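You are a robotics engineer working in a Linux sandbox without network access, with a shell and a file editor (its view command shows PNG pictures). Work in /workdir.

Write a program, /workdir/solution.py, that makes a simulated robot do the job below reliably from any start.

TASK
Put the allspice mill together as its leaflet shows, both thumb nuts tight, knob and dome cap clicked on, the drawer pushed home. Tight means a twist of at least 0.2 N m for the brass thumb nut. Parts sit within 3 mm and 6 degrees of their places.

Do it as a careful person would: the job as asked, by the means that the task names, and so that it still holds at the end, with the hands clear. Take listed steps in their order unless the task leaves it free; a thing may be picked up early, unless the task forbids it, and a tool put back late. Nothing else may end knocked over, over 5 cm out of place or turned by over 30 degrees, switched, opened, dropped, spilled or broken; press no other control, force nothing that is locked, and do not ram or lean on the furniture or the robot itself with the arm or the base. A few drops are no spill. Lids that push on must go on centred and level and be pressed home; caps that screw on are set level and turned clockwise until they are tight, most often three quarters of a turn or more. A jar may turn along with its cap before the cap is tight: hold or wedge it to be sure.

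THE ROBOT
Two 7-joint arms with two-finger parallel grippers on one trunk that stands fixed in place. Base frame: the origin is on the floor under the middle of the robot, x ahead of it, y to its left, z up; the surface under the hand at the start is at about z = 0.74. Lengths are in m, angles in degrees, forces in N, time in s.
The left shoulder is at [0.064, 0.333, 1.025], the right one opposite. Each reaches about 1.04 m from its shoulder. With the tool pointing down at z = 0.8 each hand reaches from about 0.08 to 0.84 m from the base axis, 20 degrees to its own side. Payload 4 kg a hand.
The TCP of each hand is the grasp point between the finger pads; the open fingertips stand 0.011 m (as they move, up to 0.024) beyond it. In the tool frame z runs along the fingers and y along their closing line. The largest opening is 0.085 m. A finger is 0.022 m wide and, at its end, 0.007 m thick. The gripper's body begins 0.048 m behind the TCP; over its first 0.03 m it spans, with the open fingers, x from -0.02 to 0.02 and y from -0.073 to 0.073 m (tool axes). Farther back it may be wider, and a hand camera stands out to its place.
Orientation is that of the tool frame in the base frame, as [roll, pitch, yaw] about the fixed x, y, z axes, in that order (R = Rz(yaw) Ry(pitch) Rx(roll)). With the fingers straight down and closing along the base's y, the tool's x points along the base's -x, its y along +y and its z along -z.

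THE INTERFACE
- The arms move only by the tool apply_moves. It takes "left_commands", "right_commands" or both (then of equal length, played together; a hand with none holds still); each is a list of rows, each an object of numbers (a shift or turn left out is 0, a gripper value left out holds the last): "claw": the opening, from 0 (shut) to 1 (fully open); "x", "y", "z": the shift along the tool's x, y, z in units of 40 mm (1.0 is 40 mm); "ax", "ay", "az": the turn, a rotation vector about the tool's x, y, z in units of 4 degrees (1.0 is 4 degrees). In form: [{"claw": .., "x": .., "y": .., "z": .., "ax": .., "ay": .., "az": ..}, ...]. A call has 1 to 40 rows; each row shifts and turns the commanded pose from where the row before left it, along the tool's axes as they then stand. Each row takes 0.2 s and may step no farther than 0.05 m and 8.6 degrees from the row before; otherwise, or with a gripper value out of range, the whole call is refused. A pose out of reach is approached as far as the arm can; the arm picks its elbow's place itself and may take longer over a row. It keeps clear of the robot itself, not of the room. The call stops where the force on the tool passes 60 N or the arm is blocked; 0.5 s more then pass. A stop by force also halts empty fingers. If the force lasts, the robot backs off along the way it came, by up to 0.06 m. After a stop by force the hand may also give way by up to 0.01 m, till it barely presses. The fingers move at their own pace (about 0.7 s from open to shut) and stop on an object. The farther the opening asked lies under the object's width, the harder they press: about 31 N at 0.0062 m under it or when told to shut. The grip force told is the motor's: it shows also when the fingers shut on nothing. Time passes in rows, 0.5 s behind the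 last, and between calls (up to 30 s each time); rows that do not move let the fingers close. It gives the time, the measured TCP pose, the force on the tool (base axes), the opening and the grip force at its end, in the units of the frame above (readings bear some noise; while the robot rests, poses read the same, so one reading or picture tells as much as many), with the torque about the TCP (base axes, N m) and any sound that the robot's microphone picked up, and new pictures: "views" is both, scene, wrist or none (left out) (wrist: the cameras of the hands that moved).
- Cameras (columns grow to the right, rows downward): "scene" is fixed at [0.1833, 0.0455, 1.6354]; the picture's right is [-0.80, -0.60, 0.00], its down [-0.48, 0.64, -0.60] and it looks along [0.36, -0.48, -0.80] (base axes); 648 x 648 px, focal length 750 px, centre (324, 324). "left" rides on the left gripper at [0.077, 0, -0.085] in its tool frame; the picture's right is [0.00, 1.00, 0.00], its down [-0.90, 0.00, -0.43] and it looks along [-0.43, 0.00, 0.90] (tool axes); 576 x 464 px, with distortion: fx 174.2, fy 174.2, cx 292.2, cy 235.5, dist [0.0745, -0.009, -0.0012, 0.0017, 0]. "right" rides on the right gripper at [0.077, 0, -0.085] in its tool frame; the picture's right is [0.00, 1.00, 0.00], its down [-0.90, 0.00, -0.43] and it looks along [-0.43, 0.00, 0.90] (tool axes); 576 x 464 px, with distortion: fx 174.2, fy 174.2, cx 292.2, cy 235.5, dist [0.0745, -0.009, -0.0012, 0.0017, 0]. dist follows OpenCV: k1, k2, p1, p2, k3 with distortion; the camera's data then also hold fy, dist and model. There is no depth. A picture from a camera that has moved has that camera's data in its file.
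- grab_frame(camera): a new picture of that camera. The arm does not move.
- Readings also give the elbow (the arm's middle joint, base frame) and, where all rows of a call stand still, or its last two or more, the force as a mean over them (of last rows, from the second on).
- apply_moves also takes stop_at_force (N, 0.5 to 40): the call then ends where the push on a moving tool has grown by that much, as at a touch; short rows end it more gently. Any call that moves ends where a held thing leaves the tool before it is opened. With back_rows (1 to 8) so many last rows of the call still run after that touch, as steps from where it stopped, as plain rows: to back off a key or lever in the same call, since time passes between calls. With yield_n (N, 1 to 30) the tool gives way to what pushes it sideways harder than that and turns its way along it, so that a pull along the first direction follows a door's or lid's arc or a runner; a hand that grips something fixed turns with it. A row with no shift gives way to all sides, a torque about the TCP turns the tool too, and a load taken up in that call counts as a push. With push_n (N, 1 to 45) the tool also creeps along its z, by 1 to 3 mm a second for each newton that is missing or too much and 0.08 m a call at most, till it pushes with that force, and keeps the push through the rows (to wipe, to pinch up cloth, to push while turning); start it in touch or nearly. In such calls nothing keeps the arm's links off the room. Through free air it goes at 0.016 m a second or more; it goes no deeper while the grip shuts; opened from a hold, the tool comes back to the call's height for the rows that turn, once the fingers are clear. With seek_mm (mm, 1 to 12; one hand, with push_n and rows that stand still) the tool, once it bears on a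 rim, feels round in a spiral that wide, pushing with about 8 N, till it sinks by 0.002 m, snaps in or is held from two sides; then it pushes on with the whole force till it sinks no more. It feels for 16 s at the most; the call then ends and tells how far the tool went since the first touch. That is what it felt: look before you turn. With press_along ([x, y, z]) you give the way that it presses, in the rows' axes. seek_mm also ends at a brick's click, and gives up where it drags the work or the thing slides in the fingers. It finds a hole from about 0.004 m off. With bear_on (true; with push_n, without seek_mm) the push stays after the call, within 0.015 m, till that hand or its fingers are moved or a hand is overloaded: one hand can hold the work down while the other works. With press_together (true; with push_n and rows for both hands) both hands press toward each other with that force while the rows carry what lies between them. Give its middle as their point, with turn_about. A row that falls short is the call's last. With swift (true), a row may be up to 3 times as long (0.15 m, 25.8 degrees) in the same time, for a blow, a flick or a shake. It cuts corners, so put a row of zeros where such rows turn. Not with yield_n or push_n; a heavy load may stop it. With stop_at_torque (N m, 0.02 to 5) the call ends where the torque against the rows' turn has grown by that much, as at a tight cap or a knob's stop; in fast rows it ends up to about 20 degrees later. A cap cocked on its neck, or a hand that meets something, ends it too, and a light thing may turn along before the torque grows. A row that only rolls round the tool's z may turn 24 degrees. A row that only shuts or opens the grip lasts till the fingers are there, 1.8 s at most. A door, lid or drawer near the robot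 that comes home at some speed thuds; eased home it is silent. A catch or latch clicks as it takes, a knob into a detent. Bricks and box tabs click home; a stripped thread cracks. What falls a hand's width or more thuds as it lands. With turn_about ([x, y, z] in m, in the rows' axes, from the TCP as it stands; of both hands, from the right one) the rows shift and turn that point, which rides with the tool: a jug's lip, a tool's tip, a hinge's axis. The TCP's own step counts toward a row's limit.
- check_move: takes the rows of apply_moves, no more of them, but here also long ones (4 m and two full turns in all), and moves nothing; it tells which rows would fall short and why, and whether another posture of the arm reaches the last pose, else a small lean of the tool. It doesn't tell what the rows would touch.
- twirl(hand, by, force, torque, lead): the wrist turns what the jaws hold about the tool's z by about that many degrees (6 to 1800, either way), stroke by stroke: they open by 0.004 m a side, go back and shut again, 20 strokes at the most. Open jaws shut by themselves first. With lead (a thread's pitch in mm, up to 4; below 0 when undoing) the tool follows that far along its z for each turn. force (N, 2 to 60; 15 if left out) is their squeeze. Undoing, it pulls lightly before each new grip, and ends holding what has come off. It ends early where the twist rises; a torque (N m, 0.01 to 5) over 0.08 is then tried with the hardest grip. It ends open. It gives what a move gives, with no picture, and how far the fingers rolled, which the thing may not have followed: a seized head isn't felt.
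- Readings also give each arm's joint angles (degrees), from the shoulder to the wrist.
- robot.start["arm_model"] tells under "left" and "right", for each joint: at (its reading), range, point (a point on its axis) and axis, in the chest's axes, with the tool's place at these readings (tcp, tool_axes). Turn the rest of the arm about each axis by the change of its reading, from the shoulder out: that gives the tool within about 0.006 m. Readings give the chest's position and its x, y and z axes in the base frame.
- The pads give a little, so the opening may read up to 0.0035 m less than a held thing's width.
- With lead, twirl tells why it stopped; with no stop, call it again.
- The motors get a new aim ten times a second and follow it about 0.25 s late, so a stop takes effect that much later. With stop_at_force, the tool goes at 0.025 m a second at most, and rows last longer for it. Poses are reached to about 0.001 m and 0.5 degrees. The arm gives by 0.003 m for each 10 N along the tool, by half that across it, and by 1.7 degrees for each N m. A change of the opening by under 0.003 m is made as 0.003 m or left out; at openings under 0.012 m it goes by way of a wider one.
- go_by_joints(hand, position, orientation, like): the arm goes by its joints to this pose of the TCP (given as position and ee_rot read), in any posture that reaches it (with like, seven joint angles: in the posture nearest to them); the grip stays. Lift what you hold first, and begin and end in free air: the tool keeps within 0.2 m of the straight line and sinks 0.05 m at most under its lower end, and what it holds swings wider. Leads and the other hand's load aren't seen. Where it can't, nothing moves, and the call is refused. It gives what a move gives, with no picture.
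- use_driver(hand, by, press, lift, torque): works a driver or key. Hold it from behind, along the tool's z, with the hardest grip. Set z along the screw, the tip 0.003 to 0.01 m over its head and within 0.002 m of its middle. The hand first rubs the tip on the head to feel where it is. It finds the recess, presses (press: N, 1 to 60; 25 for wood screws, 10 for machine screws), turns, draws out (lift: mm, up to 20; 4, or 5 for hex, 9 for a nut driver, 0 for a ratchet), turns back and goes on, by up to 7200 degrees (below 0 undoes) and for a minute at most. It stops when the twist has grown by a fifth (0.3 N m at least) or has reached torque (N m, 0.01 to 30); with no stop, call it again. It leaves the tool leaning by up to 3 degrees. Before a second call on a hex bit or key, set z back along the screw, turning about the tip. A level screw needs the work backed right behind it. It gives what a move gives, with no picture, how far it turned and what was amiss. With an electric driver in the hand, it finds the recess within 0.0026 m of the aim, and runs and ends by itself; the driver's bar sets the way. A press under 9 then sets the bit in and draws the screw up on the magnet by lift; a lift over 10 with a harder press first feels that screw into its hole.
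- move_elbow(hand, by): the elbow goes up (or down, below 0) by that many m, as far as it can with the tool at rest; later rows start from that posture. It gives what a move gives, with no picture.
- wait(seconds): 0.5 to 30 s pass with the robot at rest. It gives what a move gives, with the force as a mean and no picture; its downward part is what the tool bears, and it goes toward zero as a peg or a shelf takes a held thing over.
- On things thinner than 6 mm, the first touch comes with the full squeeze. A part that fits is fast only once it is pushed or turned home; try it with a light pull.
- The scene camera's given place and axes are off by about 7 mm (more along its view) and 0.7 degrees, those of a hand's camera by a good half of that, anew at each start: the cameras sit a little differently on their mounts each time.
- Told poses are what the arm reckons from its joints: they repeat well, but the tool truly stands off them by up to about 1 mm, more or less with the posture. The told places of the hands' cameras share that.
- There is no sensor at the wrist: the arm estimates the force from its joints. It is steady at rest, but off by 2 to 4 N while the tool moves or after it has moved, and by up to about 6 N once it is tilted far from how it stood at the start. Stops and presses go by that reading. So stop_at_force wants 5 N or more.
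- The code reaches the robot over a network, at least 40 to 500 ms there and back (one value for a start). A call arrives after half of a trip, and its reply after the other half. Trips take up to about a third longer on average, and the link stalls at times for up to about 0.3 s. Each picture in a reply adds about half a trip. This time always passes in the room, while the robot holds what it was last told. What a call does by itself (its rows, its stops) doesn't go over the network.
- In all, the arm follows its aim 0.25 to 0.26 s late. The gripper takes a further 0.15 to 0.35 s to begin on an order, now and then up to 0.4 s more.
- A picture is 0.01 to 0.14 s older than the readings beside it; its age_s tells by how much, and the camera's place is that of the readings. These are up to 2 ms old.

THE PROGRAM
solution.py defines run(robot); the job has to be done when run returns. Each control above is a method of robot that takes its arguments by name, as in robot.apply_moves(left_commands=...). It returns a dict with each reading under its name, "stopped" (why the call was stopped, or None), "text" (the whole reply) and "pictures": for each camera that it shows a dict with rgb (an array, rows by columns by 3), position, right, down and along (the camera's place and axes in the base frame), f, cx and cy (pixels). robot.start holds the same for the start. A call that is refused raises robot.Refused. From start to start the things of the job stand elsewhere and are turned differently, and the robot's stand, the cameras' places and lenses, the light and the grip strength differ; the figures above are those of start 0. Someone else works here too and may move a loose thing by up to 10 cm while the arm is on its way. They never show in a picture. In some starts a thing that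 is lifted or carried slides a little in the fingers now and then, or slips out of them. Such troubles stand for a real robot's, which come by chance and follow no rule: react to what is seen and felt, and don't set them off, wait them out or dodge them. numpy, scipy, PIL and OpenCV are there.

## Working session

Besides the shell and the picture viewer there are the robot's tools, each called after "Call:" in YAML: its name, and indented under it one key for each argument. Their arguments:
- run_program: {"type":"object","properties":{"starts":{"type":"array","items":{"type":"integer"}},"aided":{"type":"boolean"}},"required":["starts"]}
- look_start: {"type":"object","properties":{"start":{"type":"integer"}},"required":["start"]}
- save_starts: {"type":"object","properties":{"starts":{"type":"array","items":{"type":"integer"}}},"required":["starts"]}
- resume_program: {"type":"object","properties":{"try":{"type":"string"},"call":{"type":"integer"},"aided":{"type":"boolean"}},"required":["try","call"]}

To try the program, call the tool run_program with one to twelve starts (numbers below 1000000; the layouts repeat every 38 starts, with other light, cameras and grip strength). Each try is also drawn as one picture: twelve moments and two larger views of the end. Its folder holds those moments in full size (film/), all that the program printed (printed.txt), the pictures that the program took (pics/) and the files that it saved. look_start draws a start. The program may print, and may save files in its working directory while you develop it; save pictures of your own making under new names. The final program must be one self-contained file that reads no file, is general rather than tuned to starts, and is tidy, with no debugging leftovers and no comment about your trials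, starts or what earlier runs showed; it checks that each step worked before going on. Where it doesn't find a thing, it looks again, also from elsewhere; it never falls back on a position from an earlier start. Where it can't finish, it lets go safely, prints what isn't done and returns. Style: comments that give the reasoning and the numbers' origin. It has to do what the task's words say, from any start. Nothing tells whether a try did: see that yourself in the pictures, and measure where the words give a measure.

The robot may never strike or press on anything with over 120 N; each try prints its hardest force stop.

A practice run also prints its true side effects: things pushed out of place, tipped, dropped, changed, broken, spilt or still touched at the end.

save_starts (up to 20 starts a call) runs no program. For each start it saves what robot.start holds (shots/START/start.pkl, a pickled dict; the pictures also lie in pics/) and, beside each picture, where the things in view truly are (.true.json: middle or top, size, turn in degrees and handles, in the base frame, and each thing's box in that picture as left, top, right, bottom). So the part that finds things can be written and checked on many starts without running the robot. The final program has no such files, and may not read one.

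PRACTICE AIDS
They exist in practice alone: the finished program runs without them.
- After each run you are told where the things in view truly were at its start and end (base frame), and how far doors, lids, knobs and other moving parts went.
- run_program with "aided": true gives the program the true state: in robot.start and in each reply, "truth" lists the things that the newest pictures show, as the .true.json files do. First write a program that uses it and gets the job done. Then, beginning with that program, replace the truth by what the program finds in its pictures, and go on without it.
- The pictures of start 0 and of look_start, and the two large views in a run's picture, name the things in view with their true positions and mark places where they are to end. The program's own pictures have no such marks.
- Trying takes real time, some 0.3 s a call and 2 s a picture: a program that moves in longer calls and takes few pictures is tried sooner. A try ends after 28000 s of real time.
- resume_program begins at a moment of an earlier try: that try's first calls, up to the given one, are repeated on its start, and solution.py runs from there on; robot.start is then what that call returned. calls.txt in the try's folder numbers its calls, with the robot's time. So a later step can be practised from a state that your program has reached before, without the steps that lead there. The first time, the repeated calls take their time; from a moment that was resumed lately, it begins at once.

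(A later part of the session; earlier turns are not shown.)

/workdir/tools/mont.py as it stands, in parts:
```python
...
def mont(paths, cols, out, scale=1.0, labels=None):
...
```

```bash
cd /workdir; cat tools/cam.py tools/ba0.py tools/meas.py tools/mont.py tools/lay.py
```

```text
import numpy as np, cv2
from scipy.spatial.transform import Rotation as Rot
class Cam:
    def __init__(s,pic,cal=np.zeros(6)):
        R=np.array([pic['right'],pic['down'],pic['along']],float).T
        u,_,vt=np.linalg.svd(R); R=u@vt
        s.p=np.array(pic['position'])+R@cal[:3]; s.R=R@Rot.from_rotvec(cal[3:6]).as_matrix()
        s.f=pic['f']; s.c=np.array([pic['cx'],pic['cy']]); s.d=np.array(pic.get('dist',np.zeros(5)),float); s.rgb=pic['rgb']
        if len(cal)>6: s.f=s.f*(1+cal[6]); s.c=s.c+cal[7:9]
    def proj(s,P):
        q=(np.asarray(P)-s.p)@s.R; z=np.maximum(q[...,2],1e-4); x=q[...,0]/z; y=q[...,1]/z
        k1,k2,p1,p2,_=s.d; r2=np.minimum(x*x+y*y,7); g=1+k1*r2+k2*r2*r2
        return np.stack([x*g+2*p1*x*y+p2*(r2+2*x*x),y*g+p1*(r2+2*y*y)+2*p2*x*y],-1)*s.f+s.c
    def ray(s,uv):
        t=(np.asarray(uv,float)-s.c)/s.f; x,y=t[...,0],t[...,1]; k1,k2,p1,p2,_=s.d
        for _ in range(15):
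            r2=x*x+y*y; g=1+k1*r2+k2*r2*r2
            x,y=(t[...,0]-2*p1*x*y-p2*(r2+2*x*x))/g,(t[...,1]-p1*(r2+2*y*y)-2*p2*x*y)/g
        return np.stack([x,y,np.ones_like(x)],-1)@s.R.T
    def hit(s,uv,z):
        d=s.ray(uv); return s.p+d*((z-s.p[2])/d[...,2])[...,None]
    def plane(s,o,ex,ey,n,m):
        u,v=np.meshgrid(np.arange(n)-(n-1)/2,np.arange(m)-(m-1)/2)
        uv=s.proj(np.asarray(o)+u[...,None]*np.asarray(ex)+v[...,None]*np.asarray(ey)).astype(np.float32)
        return cv2.remap(s.rgb,uv[...,0],uv[...,1],cv2.INTER_CUBIC)
import sys; sys.path.insert(0,'/workdir/tools')
from cam import *
import pickle
from scipy.optimize import least_squares
log=pickle.load(open(sys.argv[1],'rb'))
pics=[r['pictures']['right'] for t,r in log]
sift=cv2.SIFT_create(contrastThreshold=0.02,enable_precise_upscale=True)
g=np.array([p['rgb'].max(2) for p in pics]); mask=cv2.erode((np.percentile(g,80,axis=0)>90).astype(np.uint8),np.ones((13,13),np.uint8))
K=[]
for p in pics:
    k,d=sift.detectAndCompute(cv2.cvtColor(p['rgb'],cv2.COLOR_RGB2GRAY),mask)
    ok=[i for i,a in enumerate(k) if a.size<8]
    K.append((np.array([k[i].pt for i in ok]),d[ok]))
bf=cv2.BFMatcher(); pairs=[]
def res(ca,cb,a,b):
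    ra=ca.ray(a); rb=cb.ray(b); ra/=np.linalg.norm(ra,axis=1)[:,None]; rb/=np.linalg.norm(rb,axis=1)[:,None]
    t=cb.p-ca.p; t/=np.linalg.norm(t)
    na=np.cross(t,ra); nb=np.cross(t,rb)
    return (na*rb).sum(1)/np.sqrt((na**2).sum(1)+(nb**2).sum(1))*174
for i in range(len(pics)):
    for j in range(i):
        m=[a for a,b in bf.knnMatch(K[i][1],K[j][1],k=2) if a.distance<0.7*b.distance]
        if len(m)<8: continue
        a=K[i][0][[x.queryIdx for x in m]]; b=K[j][0][[x.trainIdx for x in m]]
        e=res(Cam(pics[i]),Cam(pics[j]),a,b); ok=abs(e)<5
        if ok.sum()>6: pairs.append((i,j,a[ok],b[ok]))
print(len(pairs),sum(len(p[2]) for p in pairs))
def f(c):
    C=[Cam(p,c) for p in pics]
    return np.concatenate([res(C[i],C[j],a,b) for i,j,a,b in pairs])
for n in (6,9):
    o=least_squares(f,np.zeros(n),loss='cauchy',f_scale=0.3,x_scale=[.001]*7+[1,1] if n==9 else .001)
    print(np.round(o.x[:3]*1000,2),np.round(np.degrees(o.x[3:6]),3),o.x[6:],np.median(abs(f(np.zeros(6)))),np.median(abs(o.fun)))
    if n==6: print(repr(o.x))
import sys; sys.path.insert(0,'/workdir/tools')
from base import *
from cam import *
from mont import mont
np.set_printoptions(precision=2,suppress=True,linewidth=150)
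def view(c,o,ex,ey,w,h,res=0.2,gamma=0.7,tick=5,lab=10):
    # o: picture middle (m), ex/ey unit axes, w,h in mm
    n=int(w/res)+1; m=int(h/res)+1
    im=c.plane(o,np.array(ex)*res/1000,-np.array(ey)*res/1000,n,m)[...,::-1].copy()
    im=np.clip((im/255.)**gamma*255,0,255).astype(np.uint8)
    for x in range(-int(w/2//tick)*tick,int(w/2)+1,tick):
        for y in range(-int(h/2//tick)*tick,int(h/2)+1,tick):
            u=int(round((n-1)/2+x/res)); v=int(round((m-1)/2-y/res))
            if 0<=u<n and 0<=v<m: im[max(v-1,0):v+1,max(u-1,0):u+1]=(255,255,0) if (x%lab==0 and y%lab==0) else (255,0,0)
            if y==-int(h/2//tick)*tick and x%lab==0: cv2.putText(im,str(x),(u-8,m-3),0,0.35,(255,0,0),1)
            if x==-int(w/2//tick)*tick and y%lab==0: cv2.putText(im,str(y),(1,v+3),0,0.35,(255,0,0),1)
    return im
import sys, cv2, numpy as np
def mont(paths, cols, out, scale=1.0, labels=None):
    ims=[cv2.imread(p) if isinstance(p,str) else p for p in paths]
    ims=[cv2.resize(i,None,fx=scale,fy=scale,interpolation=cv2.INTER_AREA if scale<1 else cv2.INTER_CUBIC) for i in ims]
    h=max(i.shape[0] for i in ims); w=max(i.shape[1] for i in ims)
    rows=(len(ims)+cols-1)//cols
    M=np.zeros((rows*h,cols*w,3),np.uint8)
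    for k,i in enumerate(ims):
        r,c=divmod(k,cols); M[r*h:r*h+i.shape[0],c*w:c*w+i.shape[1]]=i
        if labels: cv2.putText(M,str(labels[k]),(c*w+4,r*h+16),0,0.5,(0,255,0),1)
    cv2.imwrite(out,M)
if __name__=='__main__':
    out=sys.argv[1]; cols=int(sys.argv[2]); sc=float(sys.argv[3])
    mont(sys.argv[4:],cols,out,sc,[p.split('/')[-1] for p in sys.argv[4:]])
import json,pickle,numpy as np
def truth(s):
    T={}
    L=[]
    for c in ['scene','right','left']:
        for t in json.load(open(f'shots/{s}/pics/000_{c}.true.json'))['things']:
            key=(t['name'],tuple(t['centre']))
            if key not in T: T[key]=t; L.append(t)
    return L
if __name__=='__main__':
  for s in range(40):
    L=truth(s)
    st=pickle.load(open(f'shots/{s}/start.pkl','rb'))
    print(s, 'L',st['left_position'],'R',st['right_position'], 'cam',st['pictures']['scene']['position'],st['pictures']['scene']['f'], st['pictures']['right']['f'])
    print('   ', ' '.join(f"{t['name'].split()[-1]}({t['centre'][0]:.2f},{t['centre'][1]:.2f},{t['yaw']:.0f})" for t in L if 'cork' not in t['name']))
```

Call:
run_program:
  starts: [24,25,26,27,28,29,30,31,32,33,34,35]
  aided: true

```text
start 24: the program ran to its end; ended at 38 s after 17 calls; force stops 0; side effects: none; picture: runs/010_start24/film.png
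truly, at the start (base frame, m): walnut mill box middle [0.436, -0.238, 0.806], turned 38.0 degrees; ring burr middle [0.596, -0.555, 0.75], turned -4.0 degrees; burr spindle middle [0.765, -0.25, 0.804], turned -90.0 degrees; copper hopper middle [0.637, -0.142, 0.763], turned 178.0 degrees; iron bridge middle [0.71, -0.215, 0.767], turned -90.0 degrees; brass bush middle [0.921, -0.168, 0.75], turned 86.0 degrees; red grind ring middle [0.408, -0.454, 0.747], turned -98.0 degrees; steel crank middle [0.616, -0.652, 0.749], turned 90.0 degrees; catch drawer middle [0.562, -0.466, 0.76], turned 76.0 degrees; brass thumb nut middle [0.797, -0.702, 0.747], turned -102.0 degrees; brass thumb nut middle [0.669, -0.431, 0.747], turned -152.0 degrees; black dome cap middle [0.664, -0.559, 0.749], turned -103.0 degrees; walnut crank knob middle [0.755, -0.519, 0.754], turned -165.0 degrees; cork stopper middle [0.532, -0.099, 0.752], turned -90.0 degrees; cork stopper middle [0.532, -0.037, 0.752], turned -90.0 degrees; cork stopper middle [0.532, 0.025, 0.752], turned -90.0 degrees
truly, at the end (base frame, m): walnut mill box middle [0.436, -0.238, 0.806], turned 38.0 degrees; ring burr middle [0.596, -0.555, 0.75], turned -4.0 degrees; burr spindle middle [0.765, -0.25, 0.804], turned -90.0 degrees; copper hopper middle [0.637, -0.142, 0.763], turned 178.0 degrees; iron bridge middle [0.71, -0.215, 0.767], turned -90.0 degrees; red grind ring middle [0.408, -0.454, 0.747], turned -98.0 degrees; steel crank middle [0.616, -0.652, 0.749], turned 90.0 degrees; catch drawer middle [0.56, -0.391, 0.76], turned 113.0 degrees; brass thumb nut middle [0.797, -0.702, 0.747], turned -102.0 degrees; brass thumb nut middle [0.669, -0.431, 0.747], turned -152.0 degrees; black dome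 cap middle [0.664, -0.559, 0.749], turned -103.0 degrees; walnut crank knob middle [0.755, -0.519, 0.754], turned -165.0 degrees; cork stopper middle [0.532, -0.099, 0.752], turned -90.0 degrees; cork stopper middle [0.532, -0.037, 0.752], turned -90.0 degrees; price sign middle [0.61, -0.035, 0.763], turned -90.0 degrees; cork stopper middle [0.532, 0.025, 0.752], turned -90.0 degrees

start 25: the program ran to its end; ended at 36 s after 15 calls; force stops 0; side effects: none; picture: runs/010_start25/film.png
truly, at the start (base frame, m): walnut mill box middle [0.711, -0.454, 0.806], turned -3.0 degrees; ring burr middle [0.678, -0.743, 0.75], turned -170.0 degrees; burr spindle middle [0.757, -0.263, 0.804], turned -95.0 degrees; copper hopper middle [0.489, -0.238, 0.763], turned 160.0 degrees; iron bridge middle [0.706, -0.223, 0.767], turned -95.0 degrees; brass bush middle [0.441, -0.419, 0.75], turned 151.0 degrees; red grind ring middle [0.554, -0.483, 0.747], turned 108.0 degrees; steel crank middle [0.636, -0.254, 0.749], turned 109.0 degrees; catch drawer middle [0.57, -0.374, 0.76], turned -171.0 degrees; brass thumb nut middle [0.438, -0.496, 0.747], turned -36.0 degrees; brass thumb nut middle [0.659, -0.607, 0.747], turned 175.0 degrees; black dome cap middle [0.529, -0.579, 0.749], turned 44.0 degrees; walnut crank knob middle [0.725, -0.613, 0.754], turned -135.0 degrees; cork stopper middle [0.532, -0.037, 0.752], turned -90.0 degrees; cork stopper middle [0.532, -0.099, 0.752], turned -90.0 degrees; cork stopper middle [0.532, 0.025, 0.752], turned -90.0 degrees
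truly, at the end (base frame, m): walnut mill box middle [0.711, -0.454, 0.806], turned -3.0 degrees; ring burr middle [0.678, -0.743, 0.75], turned -170.0 degrees; burr spindle middle [0.757, -0.263, 0.804], turned -95.0 degrees; copper hopper middle [0.489, -0.238, 0.763], turned 160.0 degrees; iron bridge middle [0.706, -0.223, 0.767], turned -95.0 degrees; brass bush middle [0.441, -0.419, 0.75], turned 151.0 degrees; red grind ring middle [0.554, -0.483, 0.747], turned 108.0 degrees; steel crank middle [0.636, -0.254, 0.749], turned 109.0 degrees; catch drawer middle [0.57, -0.374, 0.76], turned -171.0 degrees; brass thumb nut middle [0.438, -0.496, 0.747], turned -36.0 degrees; brass thumb nut middle [0.659, -0.607, 0.747], turned 175.0 degrees; black dome cap middle [0.529, -0.579, 0.749], turned 44.0 degrees; walnut crank knob middle [0.725, -0.613, 0.754], turned -135.0 degrees; red grinder crank middle [0.141, -0.675, 0.754], turned 90.0 degrees; lemongrass stalk middle [0.547, 0.349, 0.787], turned -90.0 degrees; square column middle [0.162, -0.777, 0.78], turned -180.0 degrees

start 26: the program ran to its end; ended at 34 s after 15 calls; force stops 0; side effects: none; picture: runs/010_start26/film.png
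truly, at the start (base frame, m): walnut mill box middle [0.647, -0.385, 0.806], turned -87.0 degrees; ring burr middle [0.511, -0.625, 0.75], turned -37.0 degrees; burr spindle middle [0.661, -0.225, 0.804], turned -87.0 degrees; copper hopper middle [0.478, -0.11, 0.763], turned 175.0 degrees; iron bridge middle [0.604, -0.194, 0.767], turned -87.0 degrees; brass bush middle [0.802, -0.049, 0.75], turned -100.0 degrees; red grind ring middle [0.578, -0.716, 0.747], turned 2.0 degrees; steel crank middle [0.509, -0.368, 0.749], turned -130.0 degrees; catch drawer middle [0.47, -0.225, 0.76], turned 63.0 degrees; brass thumb nut middle [0.382, -0.526, 0.747], turned -80.0 degrees; brass thumb nut middle [0.387, -0.398, 0.747], turned -12.0 degrees; black dome cap middle [0.436, -0.372, 0.749], turned -87.0 degrees; walnut crank knob middle [0.642, -0.599, 0.754], turned 82.0 degrees; cork stopper middle [0.482, 0.013, 0.752], turned -90.0 degrees; cork stopper middle [0.482, -0.049, 0.752], turned -90.0 degrees; cork stopper middle [0.482, 0.075, 0.752], turned -90.0 degrees
truly, at the end (base frame, m): walnut mill box middle [0.647, -0.385, 0.806], turned -87.0 degrees; ring burr middle [0.511, -0.625, 0.75], turned -37.0 degrees; burr spindle middle [0.661, -0.225, 0.804], turned -87.0 degrees; copper hopper middle [0.478, -0.11, 0.763], turned 175.0 degrees; iron bridge middle [0.604, -0.194, 0.767], turned -87.0 degrees; brass bush middle [0.802, -0.049, 0.75], turned -100.0 degrees; red grind ring middle [0.578, -0.716, 0.747], turned 2.0 degrees; steel crank middle [0.509, -0.368, 0.749], turned -130.0 degrees; catch drawer middle [0.47, -0.225, 0.76], turned 63.0 degrees; brass thumb nut middle [0.382, -0.526, 0.747], turned -80.0 degrees; brass thumb nut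 middle [0.387, -0.398, 0.747], turned -12.0 degrees; black dome cap middle [0.436, -0.372, 0.749], turned -87.0 degrees; walnut crank knob middle [0.642, -0.599, 0.754], turned 82.0 degrees; lemongrass stalk middle [0.497, 0.399, 0.787], turned -90.0 degrees; top rail middle [0.497, 0.225, 0.746], turned -88.0 degrees; mill leaflet middle [0.865, -0.413, 0.873], turned -89.0 degrees

start 27: the program ran to its end; ended at 39 s after 17 calls; force stops 0; side effects: none; picture: runs/010_start27/film.png
truly, at the start (base frame, m): walnut mill box middle [0.7, -0.409, 0.806], turned -100.0 degrees; ring burr middle [0.736, -0.554, 0.75], turned -138.0 degrees; burr spindle middle [0.73, -0.248, 0.804], turned -80.0 degrees; copper hopper middle [0.437, -0.248, 0.763], turned -172.0 degrees; iron bridge middle [0.67, -0.223, 0.767], turned -80.0 degrees; brass bush middle [0.893, -0.15, 0.75], turned 32.0 degrees; red grind ring middle [0.555, -0.527, 0.747], turned 37.0 degrees; steel crank middle [0.514, -0.622, 0.749], turned -44.0 degrees; catch drawer middle [0.547, -0.265, 0.76], turned -27.0 degrees; brass thumb nut middle [0.671, -0.628, 0.747], turned 87.0 degrees; brass thumb nut middle [0.539, -0.475, 0.747], turned -1.0 degrees; black dome cap middle [0.716, -0.69, 0.749], turned -125.0 degrees; walnut crank knob middle [0.674, -0.55, 0.754], turned -13.0 degrees; red grinder crank middle [0.141, -0.675, 0.754], turned 90.0 degrees; cork stopper middle [0.532, -0.037, 0.752], turned -90.0 degrees; cork stopper middle [0.532, 0.025, 0.752], turned -90.0 degrees
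truly, at the end (base frame, m): walnut mill box middle [0.7, -0.409, 0.806], turned -100.0 degrees; ring burr middle [0.736, -0.554, 0.75], turned -138.0 degrees; burr spindle middle [0.73, -0.248, 0.804], turned -80.0 degrees; copper hopper middle [0.437, -0.248, 0.763], turned -172.0 degrees; iron bridge middle [0.67, -0.223, 0.767], turned -80.0 degrees; brass bush middle [0.893, -0.15, 0.75], turned 32.0 degrees; red grind ring middle [0.555, -0.527, 0.747], turned 37.0 degrees; steel crank middle [0.514, -0.622, 0.749], turned -44.0 degrees; catch drawer middle [0.547, -0.265, 0.76], turned -27.0 degrees; brass thumb nut middle [0.671, -0.628, 0.747], turned 87.0 degrees; brass thumb nut middle [0.539, -0.475, 0.747], turned -1.0 degrees; black dome cap middle [0.716, -0.69, 0.749], turned -125.0 degrees; walnut crank knob middle [0.674, -0.55, 0.754], turned -13.0 degrees; mill leaflet middle [0.92, -0.45, 0.873], turned -91.0 degrees; spindle stand middle [0.696, -0.219, 0.751], turned -80.0 degrees; lemongrass stalk middle [0.547, 0.349, 0.787], turned -90.0 degrees

start 28: the program ran to its end; ended at 37 s after 17 calls; force stops 0; side effects: none; picture: runs/010_start28/film.png
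truly, at the start (base frame, m): walnut mill box middle [0.657, -0.347, 0.806], turned -98.0 degrees; ring burr middle [0.522, -0.474, 0.75], turned -176.0 degrees; burr spindle middle [0.71, -0.162, 0.804], turned -90.0 degrees; copper hopper middle [0.495, -0.179, 0.763], turned 153.0 degrees; iron bridge middle [0.654, -0.127, 0.767], turned -90.0 degrees; brass bush middle [0.573, -0.08, 0.75], turned -81.0 degrees; red grind ring middle [0.595, -0.638, 0.747], turned -113.0 degrees; steel crank middle [0.637, -0.502, 0.749], turned 157.0 degrees; catch drawer middle [0.493, -0.278, 0.76], turned -99.0 degrees; brass thumb nut middle [0.653, -0.575, 0.747], turned -78.0 degrees; brass thumb nut middle [0.559, -0.536, 0.747], turned -100.0 degrees; black dome cap middle [0.593, -0.581, 0.749], turned -124.0 degrees; walnut crank knob middle [0.421, -0.427, 0.754], turned 53.0 degrees; rack upright middle [0.627, 0.037, 0.782], turned -90.0 degrees; cork stopper middle [0.482, 0.001, 0.752], turned -90.0 degrees; header sign middle [0.701, 0.065, 0.83], turned -90.0 degrees
truly, at the end (base frame, m): walnut mill box middle [0.657, -0.347, 0.806], turned -98.0 degrees; ring burr middle [0.522, -0.474, 0.75], turned -176.0 degrees; burr spindle middle [0.71, -0.162, 0.804], turned -90.0 degrees; copper hopper middle [0.495, -0.179, 0.763], turned 153.0 degrees; iron bridge middle [0.654, -0.127, 0.767], turned -90.0 degrees; brass bush middle [0.573, -0.08, 0.75], turned -81.0 degrees; red grind ring middle [0.595, -0.638, 0.747], turned -113.0 degrees; steel crank middle [0.637, -0.502, 0.749], turned 157.0 degrees; catch drawer middle [0.493, -0.278, 0.76], turned -99.0 degrees; brass thumb nut middle [0.653, -0.575, 0.747], turned -78.0 degrees; brass thumb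 nut middle [0.559, -0.536, 0.747], turned -100.0 degrees; black dome cap middle [0.593, -0.581, 0.749], turned -124.0 degrees; walnut crank knob middle [0.421, -0.427, 0.754], turned 53.0 degrees; cork stopper middle [0.482, 0.001, 0.752], turned -90.0 degrees; spindle stand middle [0.681, -0.127, 0.751], turned -90.0 degrees; cork stopper middle [0.482, 0.063, 0.752], turned -90.0 degrees

start 29: the program ran to its end; ended at 35 s after 17 calls; force stops 0; side effects: none; picture: runs/010_start29/film.png
truly, at the start (base frame, m): walnut mill box middle [0.682, -0.431, 0.806], turned -104.0 degrees; ring burr middle [0.55, -0.475, 0.75], turned -12.0 degrees; burr spindle middle [0.765, -0.25, 0.804], turned -90.0 degrees; copper hopper middle [0.494, -0.201, 0.763], turned 83.0 degrees; iron bridge middle [0.71, -0.215, 0.767], turned -90.0 degrees; brass bush middle [0.83, -0.105, 0.75], turned 32.0 degrees; red grind ring middle [0.673, -0.703, 0.747], turned 126.0 degrees; steel crank middle [0.517, -0.612, 0.749], turned 61.0 degrees; catch drawer middle [0.597, -0.191, 0.76], turned -8.0 degrees; brass thumb nut middle [0.662, -0.545, 0.747], turned -87.0 degrees; brass thumb nut middle [0.478, -0.483, 0.747], turned 138.0 degrees; black dome cap middle [0.473, -0.432, 0.749], turned -169.0 degrees; walnut crank knob middle [0.503, -0.285, 0.754], turned 142.0 degrees; cork stopper middle [0.532, -0.037, 0.752], turned -90.0 degrees; cork stopper middle [0.532, 0.025, 0.752], turned -90.0 degrees; cork stopper middle [0.532, -0.099, 0.752], turned -90.0 degrees
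truly, at the end (base frame, m): walnut mill box middle [0.682, -0.431, 0.806], turned -104.0 degrees; ring burr middle [0.55, -0.475, 0.75], turned -12.0 degrees; burr spindle middle [0.765, -0.25, 0.804], turned -90.0 degrees; copper hopper middle [0.494, -0.201, 0.763], turned 83.0 degrees; iron bridge middle [0.71, -0.215, 0.767], turned -90.0 degrees; brass bush middle [0.83, -0.105, 0.75], turned 32.0 degrees; red grind ring middle [0.673, -0.703, 0.747], turned 126.0 degrees; steel crank middle [0.517, -0.612, 0.749], turned 61.0 degrees; catch drawer middle [0.597, -0.191, 0.76], turned -8.0 degrees; brass thumb nut middle [0.662, -0.545, 0.747], turned -87.0 degrees; brass thumb nut middle [0.478, -0.483, 0.747], turned 138.0 degrees; black dome cap middle [0.473, -0.432, 0.749], turned -169.0 degrees; walnut crank knob middle [0.503, -0.285, 0.754], turned 142.0 degrees; mill leaflet middle [0.908, -0.41, 0.873], turned -91.0 degrees; spindle stand middle [0.737, -0.215, 0.751], turned -90.0 degrees; lemongrass stalk middle [0.547, 0.349, 0.787], turned -90.0 degrees

start 30: the program ran to its end; ended at 35 s after 16 calls; force stops 0; side effects: none; picture: runs/010_start30/film.png
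truly, at the start (base frame, m): walnut mill box middle [0.623, -0.423, 0.806], turned 159.0 degrees; ring burr middle [0.728, -0.584, 0.75], turned -138.0 degrees; burr spindle middle [0.765, -0.234, 0.804], turned -89.0 degrees; copper hopper middle [0.46, -0.309, 0.763], turned 94.0 degrees; iron bridge middle [0.709, -0.199, 0.767], turned -89.0 degrees; brass bush middle [0.84, -0.11, 0.75], turned -162.0 degrees; red grind ring middle [0.753, -0.35, 0.747], turned -169.0 degrees; steel crank middle [0.377, -0.549, 0.749], turned -160.0 degrees; catch drawer middle [0.579, -0.256, 0.76], turned -97.0 degrees; brass thumb nut middle [0.62, -0.637, 0.747], turned -13.0 degrees; brass thumb nut middle [0.505, -0.559, 0.747], turned -136.0 degrees; black dome cap middle [0.633, -0.579, 0.749], turned -70.0 degrees; walnut crank knob middle [0.463, -0.467, 0.754], turned 105.0 degrees; cork stopper middle [0.532, -0.099, 0.752], turned -90.0 degrees; cork stopper middle [0.532, -0.037, 0.752], turned -90.0 degrees; cork stopper middle [0.532, 0.025, 0.752], turned -90.0 degrees
truly, at the end (base frame, m): walnut mill box middle [0.623, -0.423, 0.806], turned 159.0 degrees; ring burr middle [0.728, -0.584, 0.75], turned -138.0 degrees; burr spindle middle [0.765, -0.234, 0.804], turned -89.0 degrees; copper hopper middle [0.46, -0.309, 0.763], turned 94.0 degrees; iron bridge middle [0.709, -0.199, 0.767], turned -89.0 degrees; brass bush middle [0.84, -0.11, 0.75], turned -162.0 degrees; red grind ring middle [0.753, -0.35, 0.747], turned -169.0 degrees; steel crank middle [0.377, -0.549, 0.749], turned -160.0 degrees; catch drawer middle [0.579, -0.256, 0.76], turned -97.0 degrees; brass thumb nut middle [0.62, -0.637, 0.747], turned -13.0 degrees; brass thumb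 nut middle [0.505, -0.559, 0.747], turned -136.0 degrees; black dome cap middle [0.633, -0.579, 0.749], turned -70.0 degrees; walnut crank knob middle [0.463, -0.467, 0.754], turned 105.0 degrees; red grinder crank middle [0.141, -0.675, 0.754], turned 90.0 degrees; square column middle [0.162, -0.777, 0.78], turned -180.0 degrees; lemongrass stalk middle [0.547, 0.349, 0.787], turned -90.0 degrees

start 31: the program ran to its end; ended at 36 s after 17 calls; force stops 0; side effects: none; picture: runs/010_start31/film.png
truly, at the start (base frame, m): walnut mill box middle [0.749, -0.69, 0.806], turned 19.0 degrees; ring burr middle [0.452, -0.233, 0.75], turned 140.0 degrees; burr spindle middle [0.672, -0.273, 0.804], turned -94.0 degrees; copper hopper middle [0.448, -0.146, 0.763], turned -31.0 degrees; iron bridge middle [0.62, -0.234, 0.767], turned -94.0 degrees; brass bush middle [0.654, -0.084, 0.75], turned -122.0 degrees; red grind ring middle [0.606, -0.485, 0.747], turned -150.0 degrees; steel crank middle [0.518, -0.566, 0.749], turned 149.0 degrees; catch drawer middle [0.646, -0.401, 0.76], turned -95.0 degrees; brass thumb nut middle [0.554, -0.404, 0.747], turned -87.0 degrees; brass thumb nut middle [0.677, -0.564, 0.747], turned 94.0 degrees; black dome cap middle [0.557, -0.218, 0.749], turned -83.0 degrees; walnut crank knob middle [0.509, -0.461, 0.754], turned -79.0 degrees; cork stopper middle [0.482, -0.049, 0.752], turned -90.0 degrees; cork stopper middle [0.482, 0.013, 0.752], turned -90.0 degrees; price sign middle [0.56, 0.015, 0.763], turned -90.0 degrees
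truly, at the end (base frame, m): walnut mill box middle [0.749, -0.69, 0.806], turned 19.0 degrees; ring burr middle [0.452, -0.233, 0.75], turned 140.0 degrees; burr spindle middle [0.672, -0.273, 0.804], turned -94.0 degrees; copper hopper middle [0.538, -0.134, 0.763], turned -34.0 degrees; iron bridge middle [0.62, -0.234, 0.767], turned -94.0 degrees; brass bush middle [0.654, -0.084, 0.75], turned -122.0 degrees; red grind ring middle [0.606, -0.485, 0.747], turned -150.0 degrees; steel crank middle [0.518, -0.566, 0.749], turned 149.0 degrees; catch drawer middle [0.646, -0.401, 0.76], turned -95.0 degrees; brass thumb nut middle [0.554, -0.404, 0.747], turned -87.0 degrees; brass thumb nut middle [0.677, -0.564, 0.747], turned 94.0 degrees; black dome cap middle [0.557, -0.218, 0.749], turned -83.0 degrees; walnut crank knob middle [0.509, -0.461, 0.754], turned -79.0 degrees; spindle stand middle [0.647, -0.236, 0.751], turned -94.0 degrees; mill leaflet middle [0.875, -0.28, 0.873], turned -89.0 degrees; cork stopper middle [0.482, -0.049, 0.752], turned -90.0 degrees

start 32: the program ran to its end; ended at 33 s after 16 calls; force stops 0; side effects: none; picture: runs/010_start32/film.png
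truly, at the start (base frame, m): walnut mill box middle [0.753, -0.359, 0.806], turned -87.0 degrees; ring burr middle [0.698, -0.676, 0.75], turned 54.0 degrees; burr spindle middle [0.812, -0.205, 0.804], turned -89.0 degrees; copper hopper middle [0.656, -0.102, 0.763], turned 101.0 degrees; iron bridge middle [0.756, -0.171, 0.767], turned -89.0 degrees; brass bush middle [0.514, -0.209, 0.75], turned 95.0 degrees; red grind ring middle [0.565, -0.45, 0.747], turned -98.0 degrees; steel crank middle [0.649, -0.213, 0.749], turned 38.0 degrees; catch drawer middle [0.521, -0.343, 0.76], turned 131.0 degrees; brass thumb nut middle [0.486, -0.538, 0.747], turned -134.0 degrees; brass thumb nut middle [0.615, -0.33, 0.747], turned -98.0 degrees; black dome cap middle [0.691, -0.559, 0.749], turned -156.0 degrees; walnut crank knob middle [0.786, -0.51, 0.754], turned -74.0 degrees; cork stopper middle [0.582, -0.049, 0.752], turned -90.0 degrees; cork stopper middle [0.582, 0.013, 0.752], turned -90.0 degrees; price sign middle [0.66, 0.015, 0.763], turned -90.0 degrees
truly, at the end (base frame, m): walnut mill box middle [0.753, -0.359, 0.806], turned -87.0 degrees; ring burr middle [0.698, -0.676, 0.75], turned 54.0 degrees; burr spindle middle [0.812, -0.205, 0.804], turned -89.0 degrees; copper hopper middle [0.656, -0.102, 0.763], turned 101.0 degrees; iron bridge middle [0.756, -0.171, 0.767], turned -89.0 degrees; brass bush middle [0.514, -0.209, 0.75], turned 95.0 degrees; red grind ring middle [0.565, -0.45, 0.747], turned -98.0 degrees; steel crank middle [0.649, -0.213, 0.749], turned 38.0 degrees; catch drawer middle [0.521, -0.343, 0.76], turned 131.0 degrees; brass thumb nut middle [0.486, -0.538, 0.747], turned -134.0 degrees; brass thumb nut middle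 [0.615, -0.33, 0.747], turned -98.0 degrees; black dome cap middle [0.691, -0.559, 0.749], turned -156.0 degrees; walnut crank knob middle [0.786, -0.51, 0.754], turned -74.0 degrees; spindle stand middle [0.783, -0.171, 0.751], turned -89.0 degrees; cork stopper middle [0.582, -0.049, 0.752], turned -90.0 degrees; rack upright middle [0.727, -0.013, 0.782], turned -90.0 degrees

start 33: the program ran to its end; ended at 34 s after 17 calls; force stops 0; side effects: none; picture: runs/010_start33/film.png
truly, at the start (base frame, m): walnut mill box middle [0.446, -0.431, 0.806], turned 105.0 degrees; ring burr middle [0.739, -0.392, 0.75], turned -46.0 degrees; burr spindle middle [0.753, -0.132, 0.804], turned -92.0 degrees; copper hopper middle [0.586, -0.302, 0.763], turned -2.0 degrees; iron bridge middle [0.699, -0.095, 0.767], turned -92.0 degrees; brass bush middle [0.776, -0.222, 0.75], turned -12.0 degrees; red grind ring middle [0.673, -0.233, 0.747], turned -90.0 degrees; steel crank middle [0.638, -0.582, 0.749], turned 161.0 degrees; catch drawer middle [0.49, -0.113, 0.76], turned 99.0 degrees; brass thumb nut middle [0.703, -0.463, 0.747], turned 28.0 degrees; brass thumb nut middle [0.734, -0.31, 0.747], turned -168.0 degrees; black dome cap middle [0.624, -0.419, 0.749], turned -171.0 degrees; walnut crank knob middle [0.653, -0.301, 0.754], turned -81.0 degrees; square column middle [0.162, -0.677, 0.78], turned -180.0 degrees; cork stopper middle [0.532, 0.001, 0.752], turned -90.0 degrees; rack upright middle [0.677, 0.037, 0.782], turned -90.0 degrees
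truly, at the end (base frame, m): walnut mill box middle [0.446, -0.431, 0.806], turned 105.0 degrees; ring burr middle [0.739, -0.392, 0.75], turned -46.0 degrees; burr spindle middle [0.753, -0.132, 0.804], turned -92.0 degrees; copper hopper middle [0.586, -0.302, 0.763], turned -2.0 degrees; iron bridge middle [0.699, -0.095, 0.767], turned -92.0 degrees; brass bush middle [0.776, -0.222, 0.75], turned -12.0 degrees; red grind ring middle [0.673, -0.233, 0.747], turned -90.0 degrees; steel crank middle [0.638, -0.582, 0.749], turned 161.0 degrees; catch drawer middle [0.49, -0.113, 0.76], turned 99.0 degrees; brass thumb nut middle [0.703, -0.463, 0.747], turned 28.0 degrees; brass thumb nut middle [0.734, -0.31, 0.747], turned -168.0 degrees; black dome cap middle [0.624, -0.419, 0.749], turned -171.0 degrees; walnut crank knob middle [0.653, -0.301, 0.754], turned -81.0 degrees; cork stopper middle [0.532, 0.001, 0.752], turned -90.0 degrees; cork stopper middle [0.532, 0.063, 0.752], turned -90.0 degrees; price sign middle [0.61, 0.065, 0.763], turned -90.0 degrees

start 34: the program ran to its end; ended at 45 s after 17 calls; force stops 0; side effects: none; picture: runs/010_start34/film.png
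truly, at the start (base frame, m): walnut mill box middle [0.652, -0.36, 0.806], turned -90.0 degrees; ring burr middle [0.383, -0.582, 0.75], turned -93.0 degrees; burr spindle middle [0.715, -0.2, 0.804], turned -90.0 degrees; copper hopper middle [0.465, -0.189, 0.763], turned -38.0 degrees; iron bridge middle [0.66, -0.165, 0.767], turned -90.0 degrees; brass bush middle [0.551, -0.264, 0.75], turned 124.0 degrees; red grind ring middle [0.6, -0.653, 0.747], turned 60.0 degrees; steel crank middle [0.806, -0.566, 0.749], turned -166.0 degrees; catch drawer middle [0.485, -0.456, 0.76], turned 143.0 degrees; brass thumb nut middle [0.373, -0.65, 0.747], turned -82.0 degrees; brass thumb nut middle [0.707, -0.704, 0.747], turned 19.0 degrees; black dome cap middle [0.454, -0.556, 0.749], turned 8.0 degrees; walnut crank knob middle [0.613, -0.462, 0.754], turned -85.0 degrees; cork stopper middle [0.482, -0.049, 0.752], turned -90.0 degrees; cork stopper middle [0.482, 0.013, 0.752], turned -90.0 degrees; price sign middle [0.56, 0.015, 0.763], turned -90.0 degrees
truly, at the end (base frame, m): walnut mill box middle [0.652, -0.36, 0.806], turned -90.0 degrees; ring burr middle [0.383, -0.582, 0.75], turned -93.0 degrees; burr spindle middle [0.715, -0.2, 0.804], turned -90.0 degrees; copper hopper middle [0.465, -0.189, 0.763], turned -38.0 degrees; iron bridge middle [0.66, -0.165, 0.767], turned -90.0 degrees; brass bush middle [0.551, -0.264, 0.75], turned 124.0 degrees; red grind ring middle [0.6, -0.653, 0.747], turned 60.0 degrees; steel crank middle [0.806, -0.566, 0.749], turned -166.0 degrees; catch drawer middle [0.485, -0.456, 0.76], turned 143.0 degrees; brass thumb nut middle [0.373, -0.65, 0.747], turned -82.0 degrees; brass thumb nut middle [0.707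, -0.704, 0.747], turned 19.0 degrees; black dome cap middle [0.454, -0.556, 0.749], turned 8.0 degrees; walnut crank knob middle [0.613, -0.462, 0.754], turned -85.0 degrees; red grinder crank middle [0.091, -0.625, 0.754], turned 90.0 degrees; square column middle [0.112, -0.727, 0.78], turned -180.0 degrees; lemongrass stalk middle [0.497, 0.399, 0.787], turned -90.0 degrees

start 35: the program ran to its end; ended at 38 s after 17 calls; force stops 0; side effects: none; picture: runs/010_start35/film.png
truly, at the start (base frame, m): walnut mill box middle [0.602, -0.319, 0.806], turned -95.0 degrees; ring burr middle [0.664, -0.577, 0.75], turned -2.0 degrees; burr spindle middle [0.708, -0.125, 0.804], turned -91.0 degrees; copper hopper middle [0.559, -0.098, 0.763], turned -148.0 degrees; iron bridge middle [0.653, -0.089, 0.767], turned -91.0 degrees; brass bush middle [0.418, -0.048, 0.75], turned -135.0 degrees; red grind ring middle [0.404, -0.389, 0.747], turned 73.0 degrees; steel crank middle [0.515, -0.517, 0.749], turned -176.0 degrees; catch drawer middle [0.426, -0.167, 0.76], turned 102.0 degrees; brass thumb nut middle [0.869, -0.553, 0.747], turned -27.0 degrees; brass thumb nut middle [0.417, -0.585, 0.747], turned -148.0 degrees; black dome cap middle [0.433, -0.535, 0.749], turned 142.0 degrees; walnut crank knob middle [0.631, -0.438, 0.754], turned -167.0 degrees; cork stopper middle [0.482, 0.001, 0.752], turned -90.0 degrees; cork stopper middle [0.482, 0.063, 0.752], turned -90.0 degrees; cork stopper middle [0.482, 0.125, 0.752], turned -90.0 degrees
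truly, at the end (base frame, m): walnut mill box middle [0.602, -0.319, 0.806], turned -95.0 degrees; ring burr middle [0.664, -0.577, 0.75], turned -2.0 degrees; burr spindle middle [0.708, -0.125, 0.804], turned -91.0 degrees; copper hopper middle [0.559, -0.098, 0.763], turned -148.0 degrees; iron bridge middle [0.653, -0.089, 0.767], turned -91.0 degrees; brass bush middle [0.418, -0.048, 0.75], turned -135.0 degrees; red grind ring middle [0.404, -0.389, 0.747], turned 73.0 degrees; steel crank middle [0.515, -0.517, 0.749], turned -176.0 degrees; catch drawer middle [0.426, -0.167, 0.76], turned 102.0 degrees; brass thumb nut middle [0.869, -0.553, 0.747], turned -27.0 degrees; brass thumb nut middle [0.417, -0.585, 0.747], turned -148.0 degrees; black dome cap middle [0.433, -0.535, 0.749], turned 142.0 degrees; walnut crank knob middle [0.631, -0.438, 0.754], turned -167.0 degrees; red grinder crank middle [0.091, -0.575, 0.754], turned 90.0 degrees; lemongrass stalk middle [0.497, 0.449, 0.787], turned -90.0 degrees; top rail middle [0.497, 0.275, 0.746], turned -88.0 degrees
```

Call:
run_program:
  starts: [36,37]
  aided: true

```text
start 36: the program ran to its end; ended at 32 s after 15 calls; force stops 0; side effects: none; picture: runs/011_start36/film.png
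truly, at the start (base frame, m): walnut mill box middle [0.661, -0.46, 0.806], turned -89.0 degrees; ring burr middle [0.466, -0.615, 0.75], turned -31.0 degrees; burr spindle middle [0.665, -0.292, 0.804], turned -66.0 degrees; copper hopper middle [0.417, -0.292, 0.763], turned 148.0 degrees; iron bridge middle [0.601, -0.282, 0.767], turned -66.0 degrees; brass bush middle [0.422, -0.179, 0.75], turned 31.0 degrees; red grind ring middle [0.644, -0.588, 0.747], turned 123.0 degrees; steel crank middle [0.533, -0.444, 0.749], turned -80.0 degrees; catch drawer middle [0.449, -0.499, 0.76], turned -18.0 degrees; brass thumb nut middle [0.548, -0.679, 0.747], turned -113.0 degrees; brass thumb nut middle [0.556, -0.835, 0.747], turned -100.0 degrees; black dome cap middle [0.425, -0.706, 0.749], turned 26.0 degrees; walnut crank knob middle [0.721, -0.725, 0.754], turned 0.0 degrees; header sign middle [0.701, -0.085, 0.83], turned -90.0 degrees; rack upright middle [0.627, -0.057, 0.782], turned -90.0 degrees; rack upright middle [0.627, -0.113, 0.782], turned -90.0 degrees
truly, at the end (base frame, m): walnut mill box middle [0.661, -0.46, 0.806], turned -89.0 degrees; ring burr middle [0.466, -0.615, 0.75], turned -31.0 degrees; burr spindle middle [0.665, -0.292, 0.804], turned -66.0 degrees; copper hopper middle [0.417, -0.292, 0.763], turned 148.0 degrees; iron bridge middle [0.601, -0.282, 0.767], turned -66.0 degrees; brass bush middle [0.422, -0.179, 0.75], turned 31.0 degrees; red grind ring middle [0.644, -0.588, 0.747], turned 123.0 degrees; steel crank middle [0.533, -0.444, 0.749], turned -80.0 degrees; catch drawer middle [0.449, -0.499, 0.76], turned -18.0 degrees; brass thumb nut middle [0.548, -0.679, 0.747], turned -113.0 degrees; brass thumb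 nut middle [0.556, -0.835, 0.747], turned -100.0 degrees; black dome cap middle [0.425, -0.706, 0.749], turned 26.0 degrees; walnut crank knob middle [0.721, -0.725, 0.754], turned 0.0 degrees; mill leaflet middle [0.867, -0.401, 0.873], turned -90.0 degrees; spindle stand middle [0.625, -0.271, 0.751], turned -66.0 degrees; lemongrass stalk middle [0.497, 0.299, 0.787], turned -90.0 degrees

start 37: the program ran to its end; ended at 40 s after 16 calls; force stops 0; side effects: none; picture: runs/011_start37/film.png
truly, at the start (base frame, m): walnut mill box middle [0.705, -0.336, 0.806], turned -95.0 degrees; ring burr middle [0.451, -0.629, 0.75], turned 2.0 degrees; burr spindle middle [0.738, -0.198, 0.804], turned -89.0 degrees; copper hopper middle [0.447, -0.339, 0.763], turned 127.0 degrees; iron bridge middle [0.682, -0.164, 0.767], turned -89.0 degrees; brass bush middle [0.898, -0.119, 0.75], turned -81.0 degrees; red grind ring middle [0.708, -0.634, 0.747], turned 9.0 degrees; steel crank middle [0.548, -0.251, 0.749], turned 41.0 degrees; catch drawer middle [0.422, -0.206, 0.76], turned 93.0 degrees; brass thumb nut middle [0.667, -0.486, 0.747], turned 31.0 degrees; brass thumb nut middle [0.537, -0.449, 0.747], turned 82.0 degrees; black dome cap middle [0.524, -0.544, 0.749], turned -80.0 degrees; walnut crank knob middle [0.529, -0.393, 0.754], turned -136.0 degrees; cork stopper middle [0.532, -0.049, 0.752], turned -90.0 degrees; cork stopper middle [0.532, 0.013, 0.752], turned -90.0 degrees; cork stopper middle [0.532, 0.075, 0.752], turned -90.0 degrees
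truly, at the end (base frame, m): walnut mill box middle [0.705, -0.336, 0.806], turned -95.0 degrees; burr spindle middle [0.738, -0.198, 0.804], turned -89.0 degrees; copper hopper middle [0.447, -0.339, 0.763], turned 127.0 degrees; iron bridge middle [0.682, -0.164, 0.767], turned -89.0 degrees; brass bush middle [0.898, -0.119, 0.75], turned -81.0 degrees; steel crank middle [0.548, -0.251, 0.749], turned 41.0 degrees; catch drawer middle [0.422, -0.206, 0.76], turned 93.0 degrees; brass thumb nut middle [0.667, -0.486, 0.747], turned 31.0 degrees; brass thumb nut middle [0.537, -0.449, 0.747], turned 82.0 degrees; black dome cap middle [0.524, -0.544, 0.749], turned -80.0 degrees; walnut crank knob middle [0.529, -0.393, 0.754], turned -136.0 degrees; spindle stand middle [0.709, -0.164, 0.751], turned -89.0 degrees; rack upright middle [0.677, -0.013, 0.782], turned -90.0 degrees; header sign middle [0.751, 0.015, 0.83], turned -90.0 degrees; card stand middle [0.682, 0.015, 0.76], turned -90.0 degrees; price sign middle [0.61, 0.015, 0.763], turned -90.0 degrees
```

```bash
cd /workdir; cp solution.py tools/collect.py
cat > tools/data.py <<'E'
import pickle,glob,numpy as np
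def path(s): return glob.glob(f'/workdir/runs/0[01][0189]_start{s}/log.pkl')[0]
def load(s):
    p=[q for q in glob.glob(f'/workdir/runs/*_start{s}/log.pkl') if q.split('/')[-2][:3] in ('008','009','010','011')]
    return pickle.load(open(p[0],'rb'))
E
python3 -c "
import sys; sys.path.insert(0,'tools')
from data import *; from mont import mont
import cv2
L=load(24)
print([t for t,r in L])
mont([r['pictures']['right']['rgb'][...,::-1].copy() for t,r in L],4,'tmp/a.png',0.75,[t for t,r in L])
"; du -sh runs; df -h . | tail -1
```

```text
['start', 'survey', 'survey', 'survey', 'survey', 'survey', 'survey', 'extra', 'extra', 'extra', np.str_('catch drawer'), np.str_('black dome cap'), np.str_('walnut mill box')]
968M	runs
/dev/vda        252G  2.5G   79G   4% /
```

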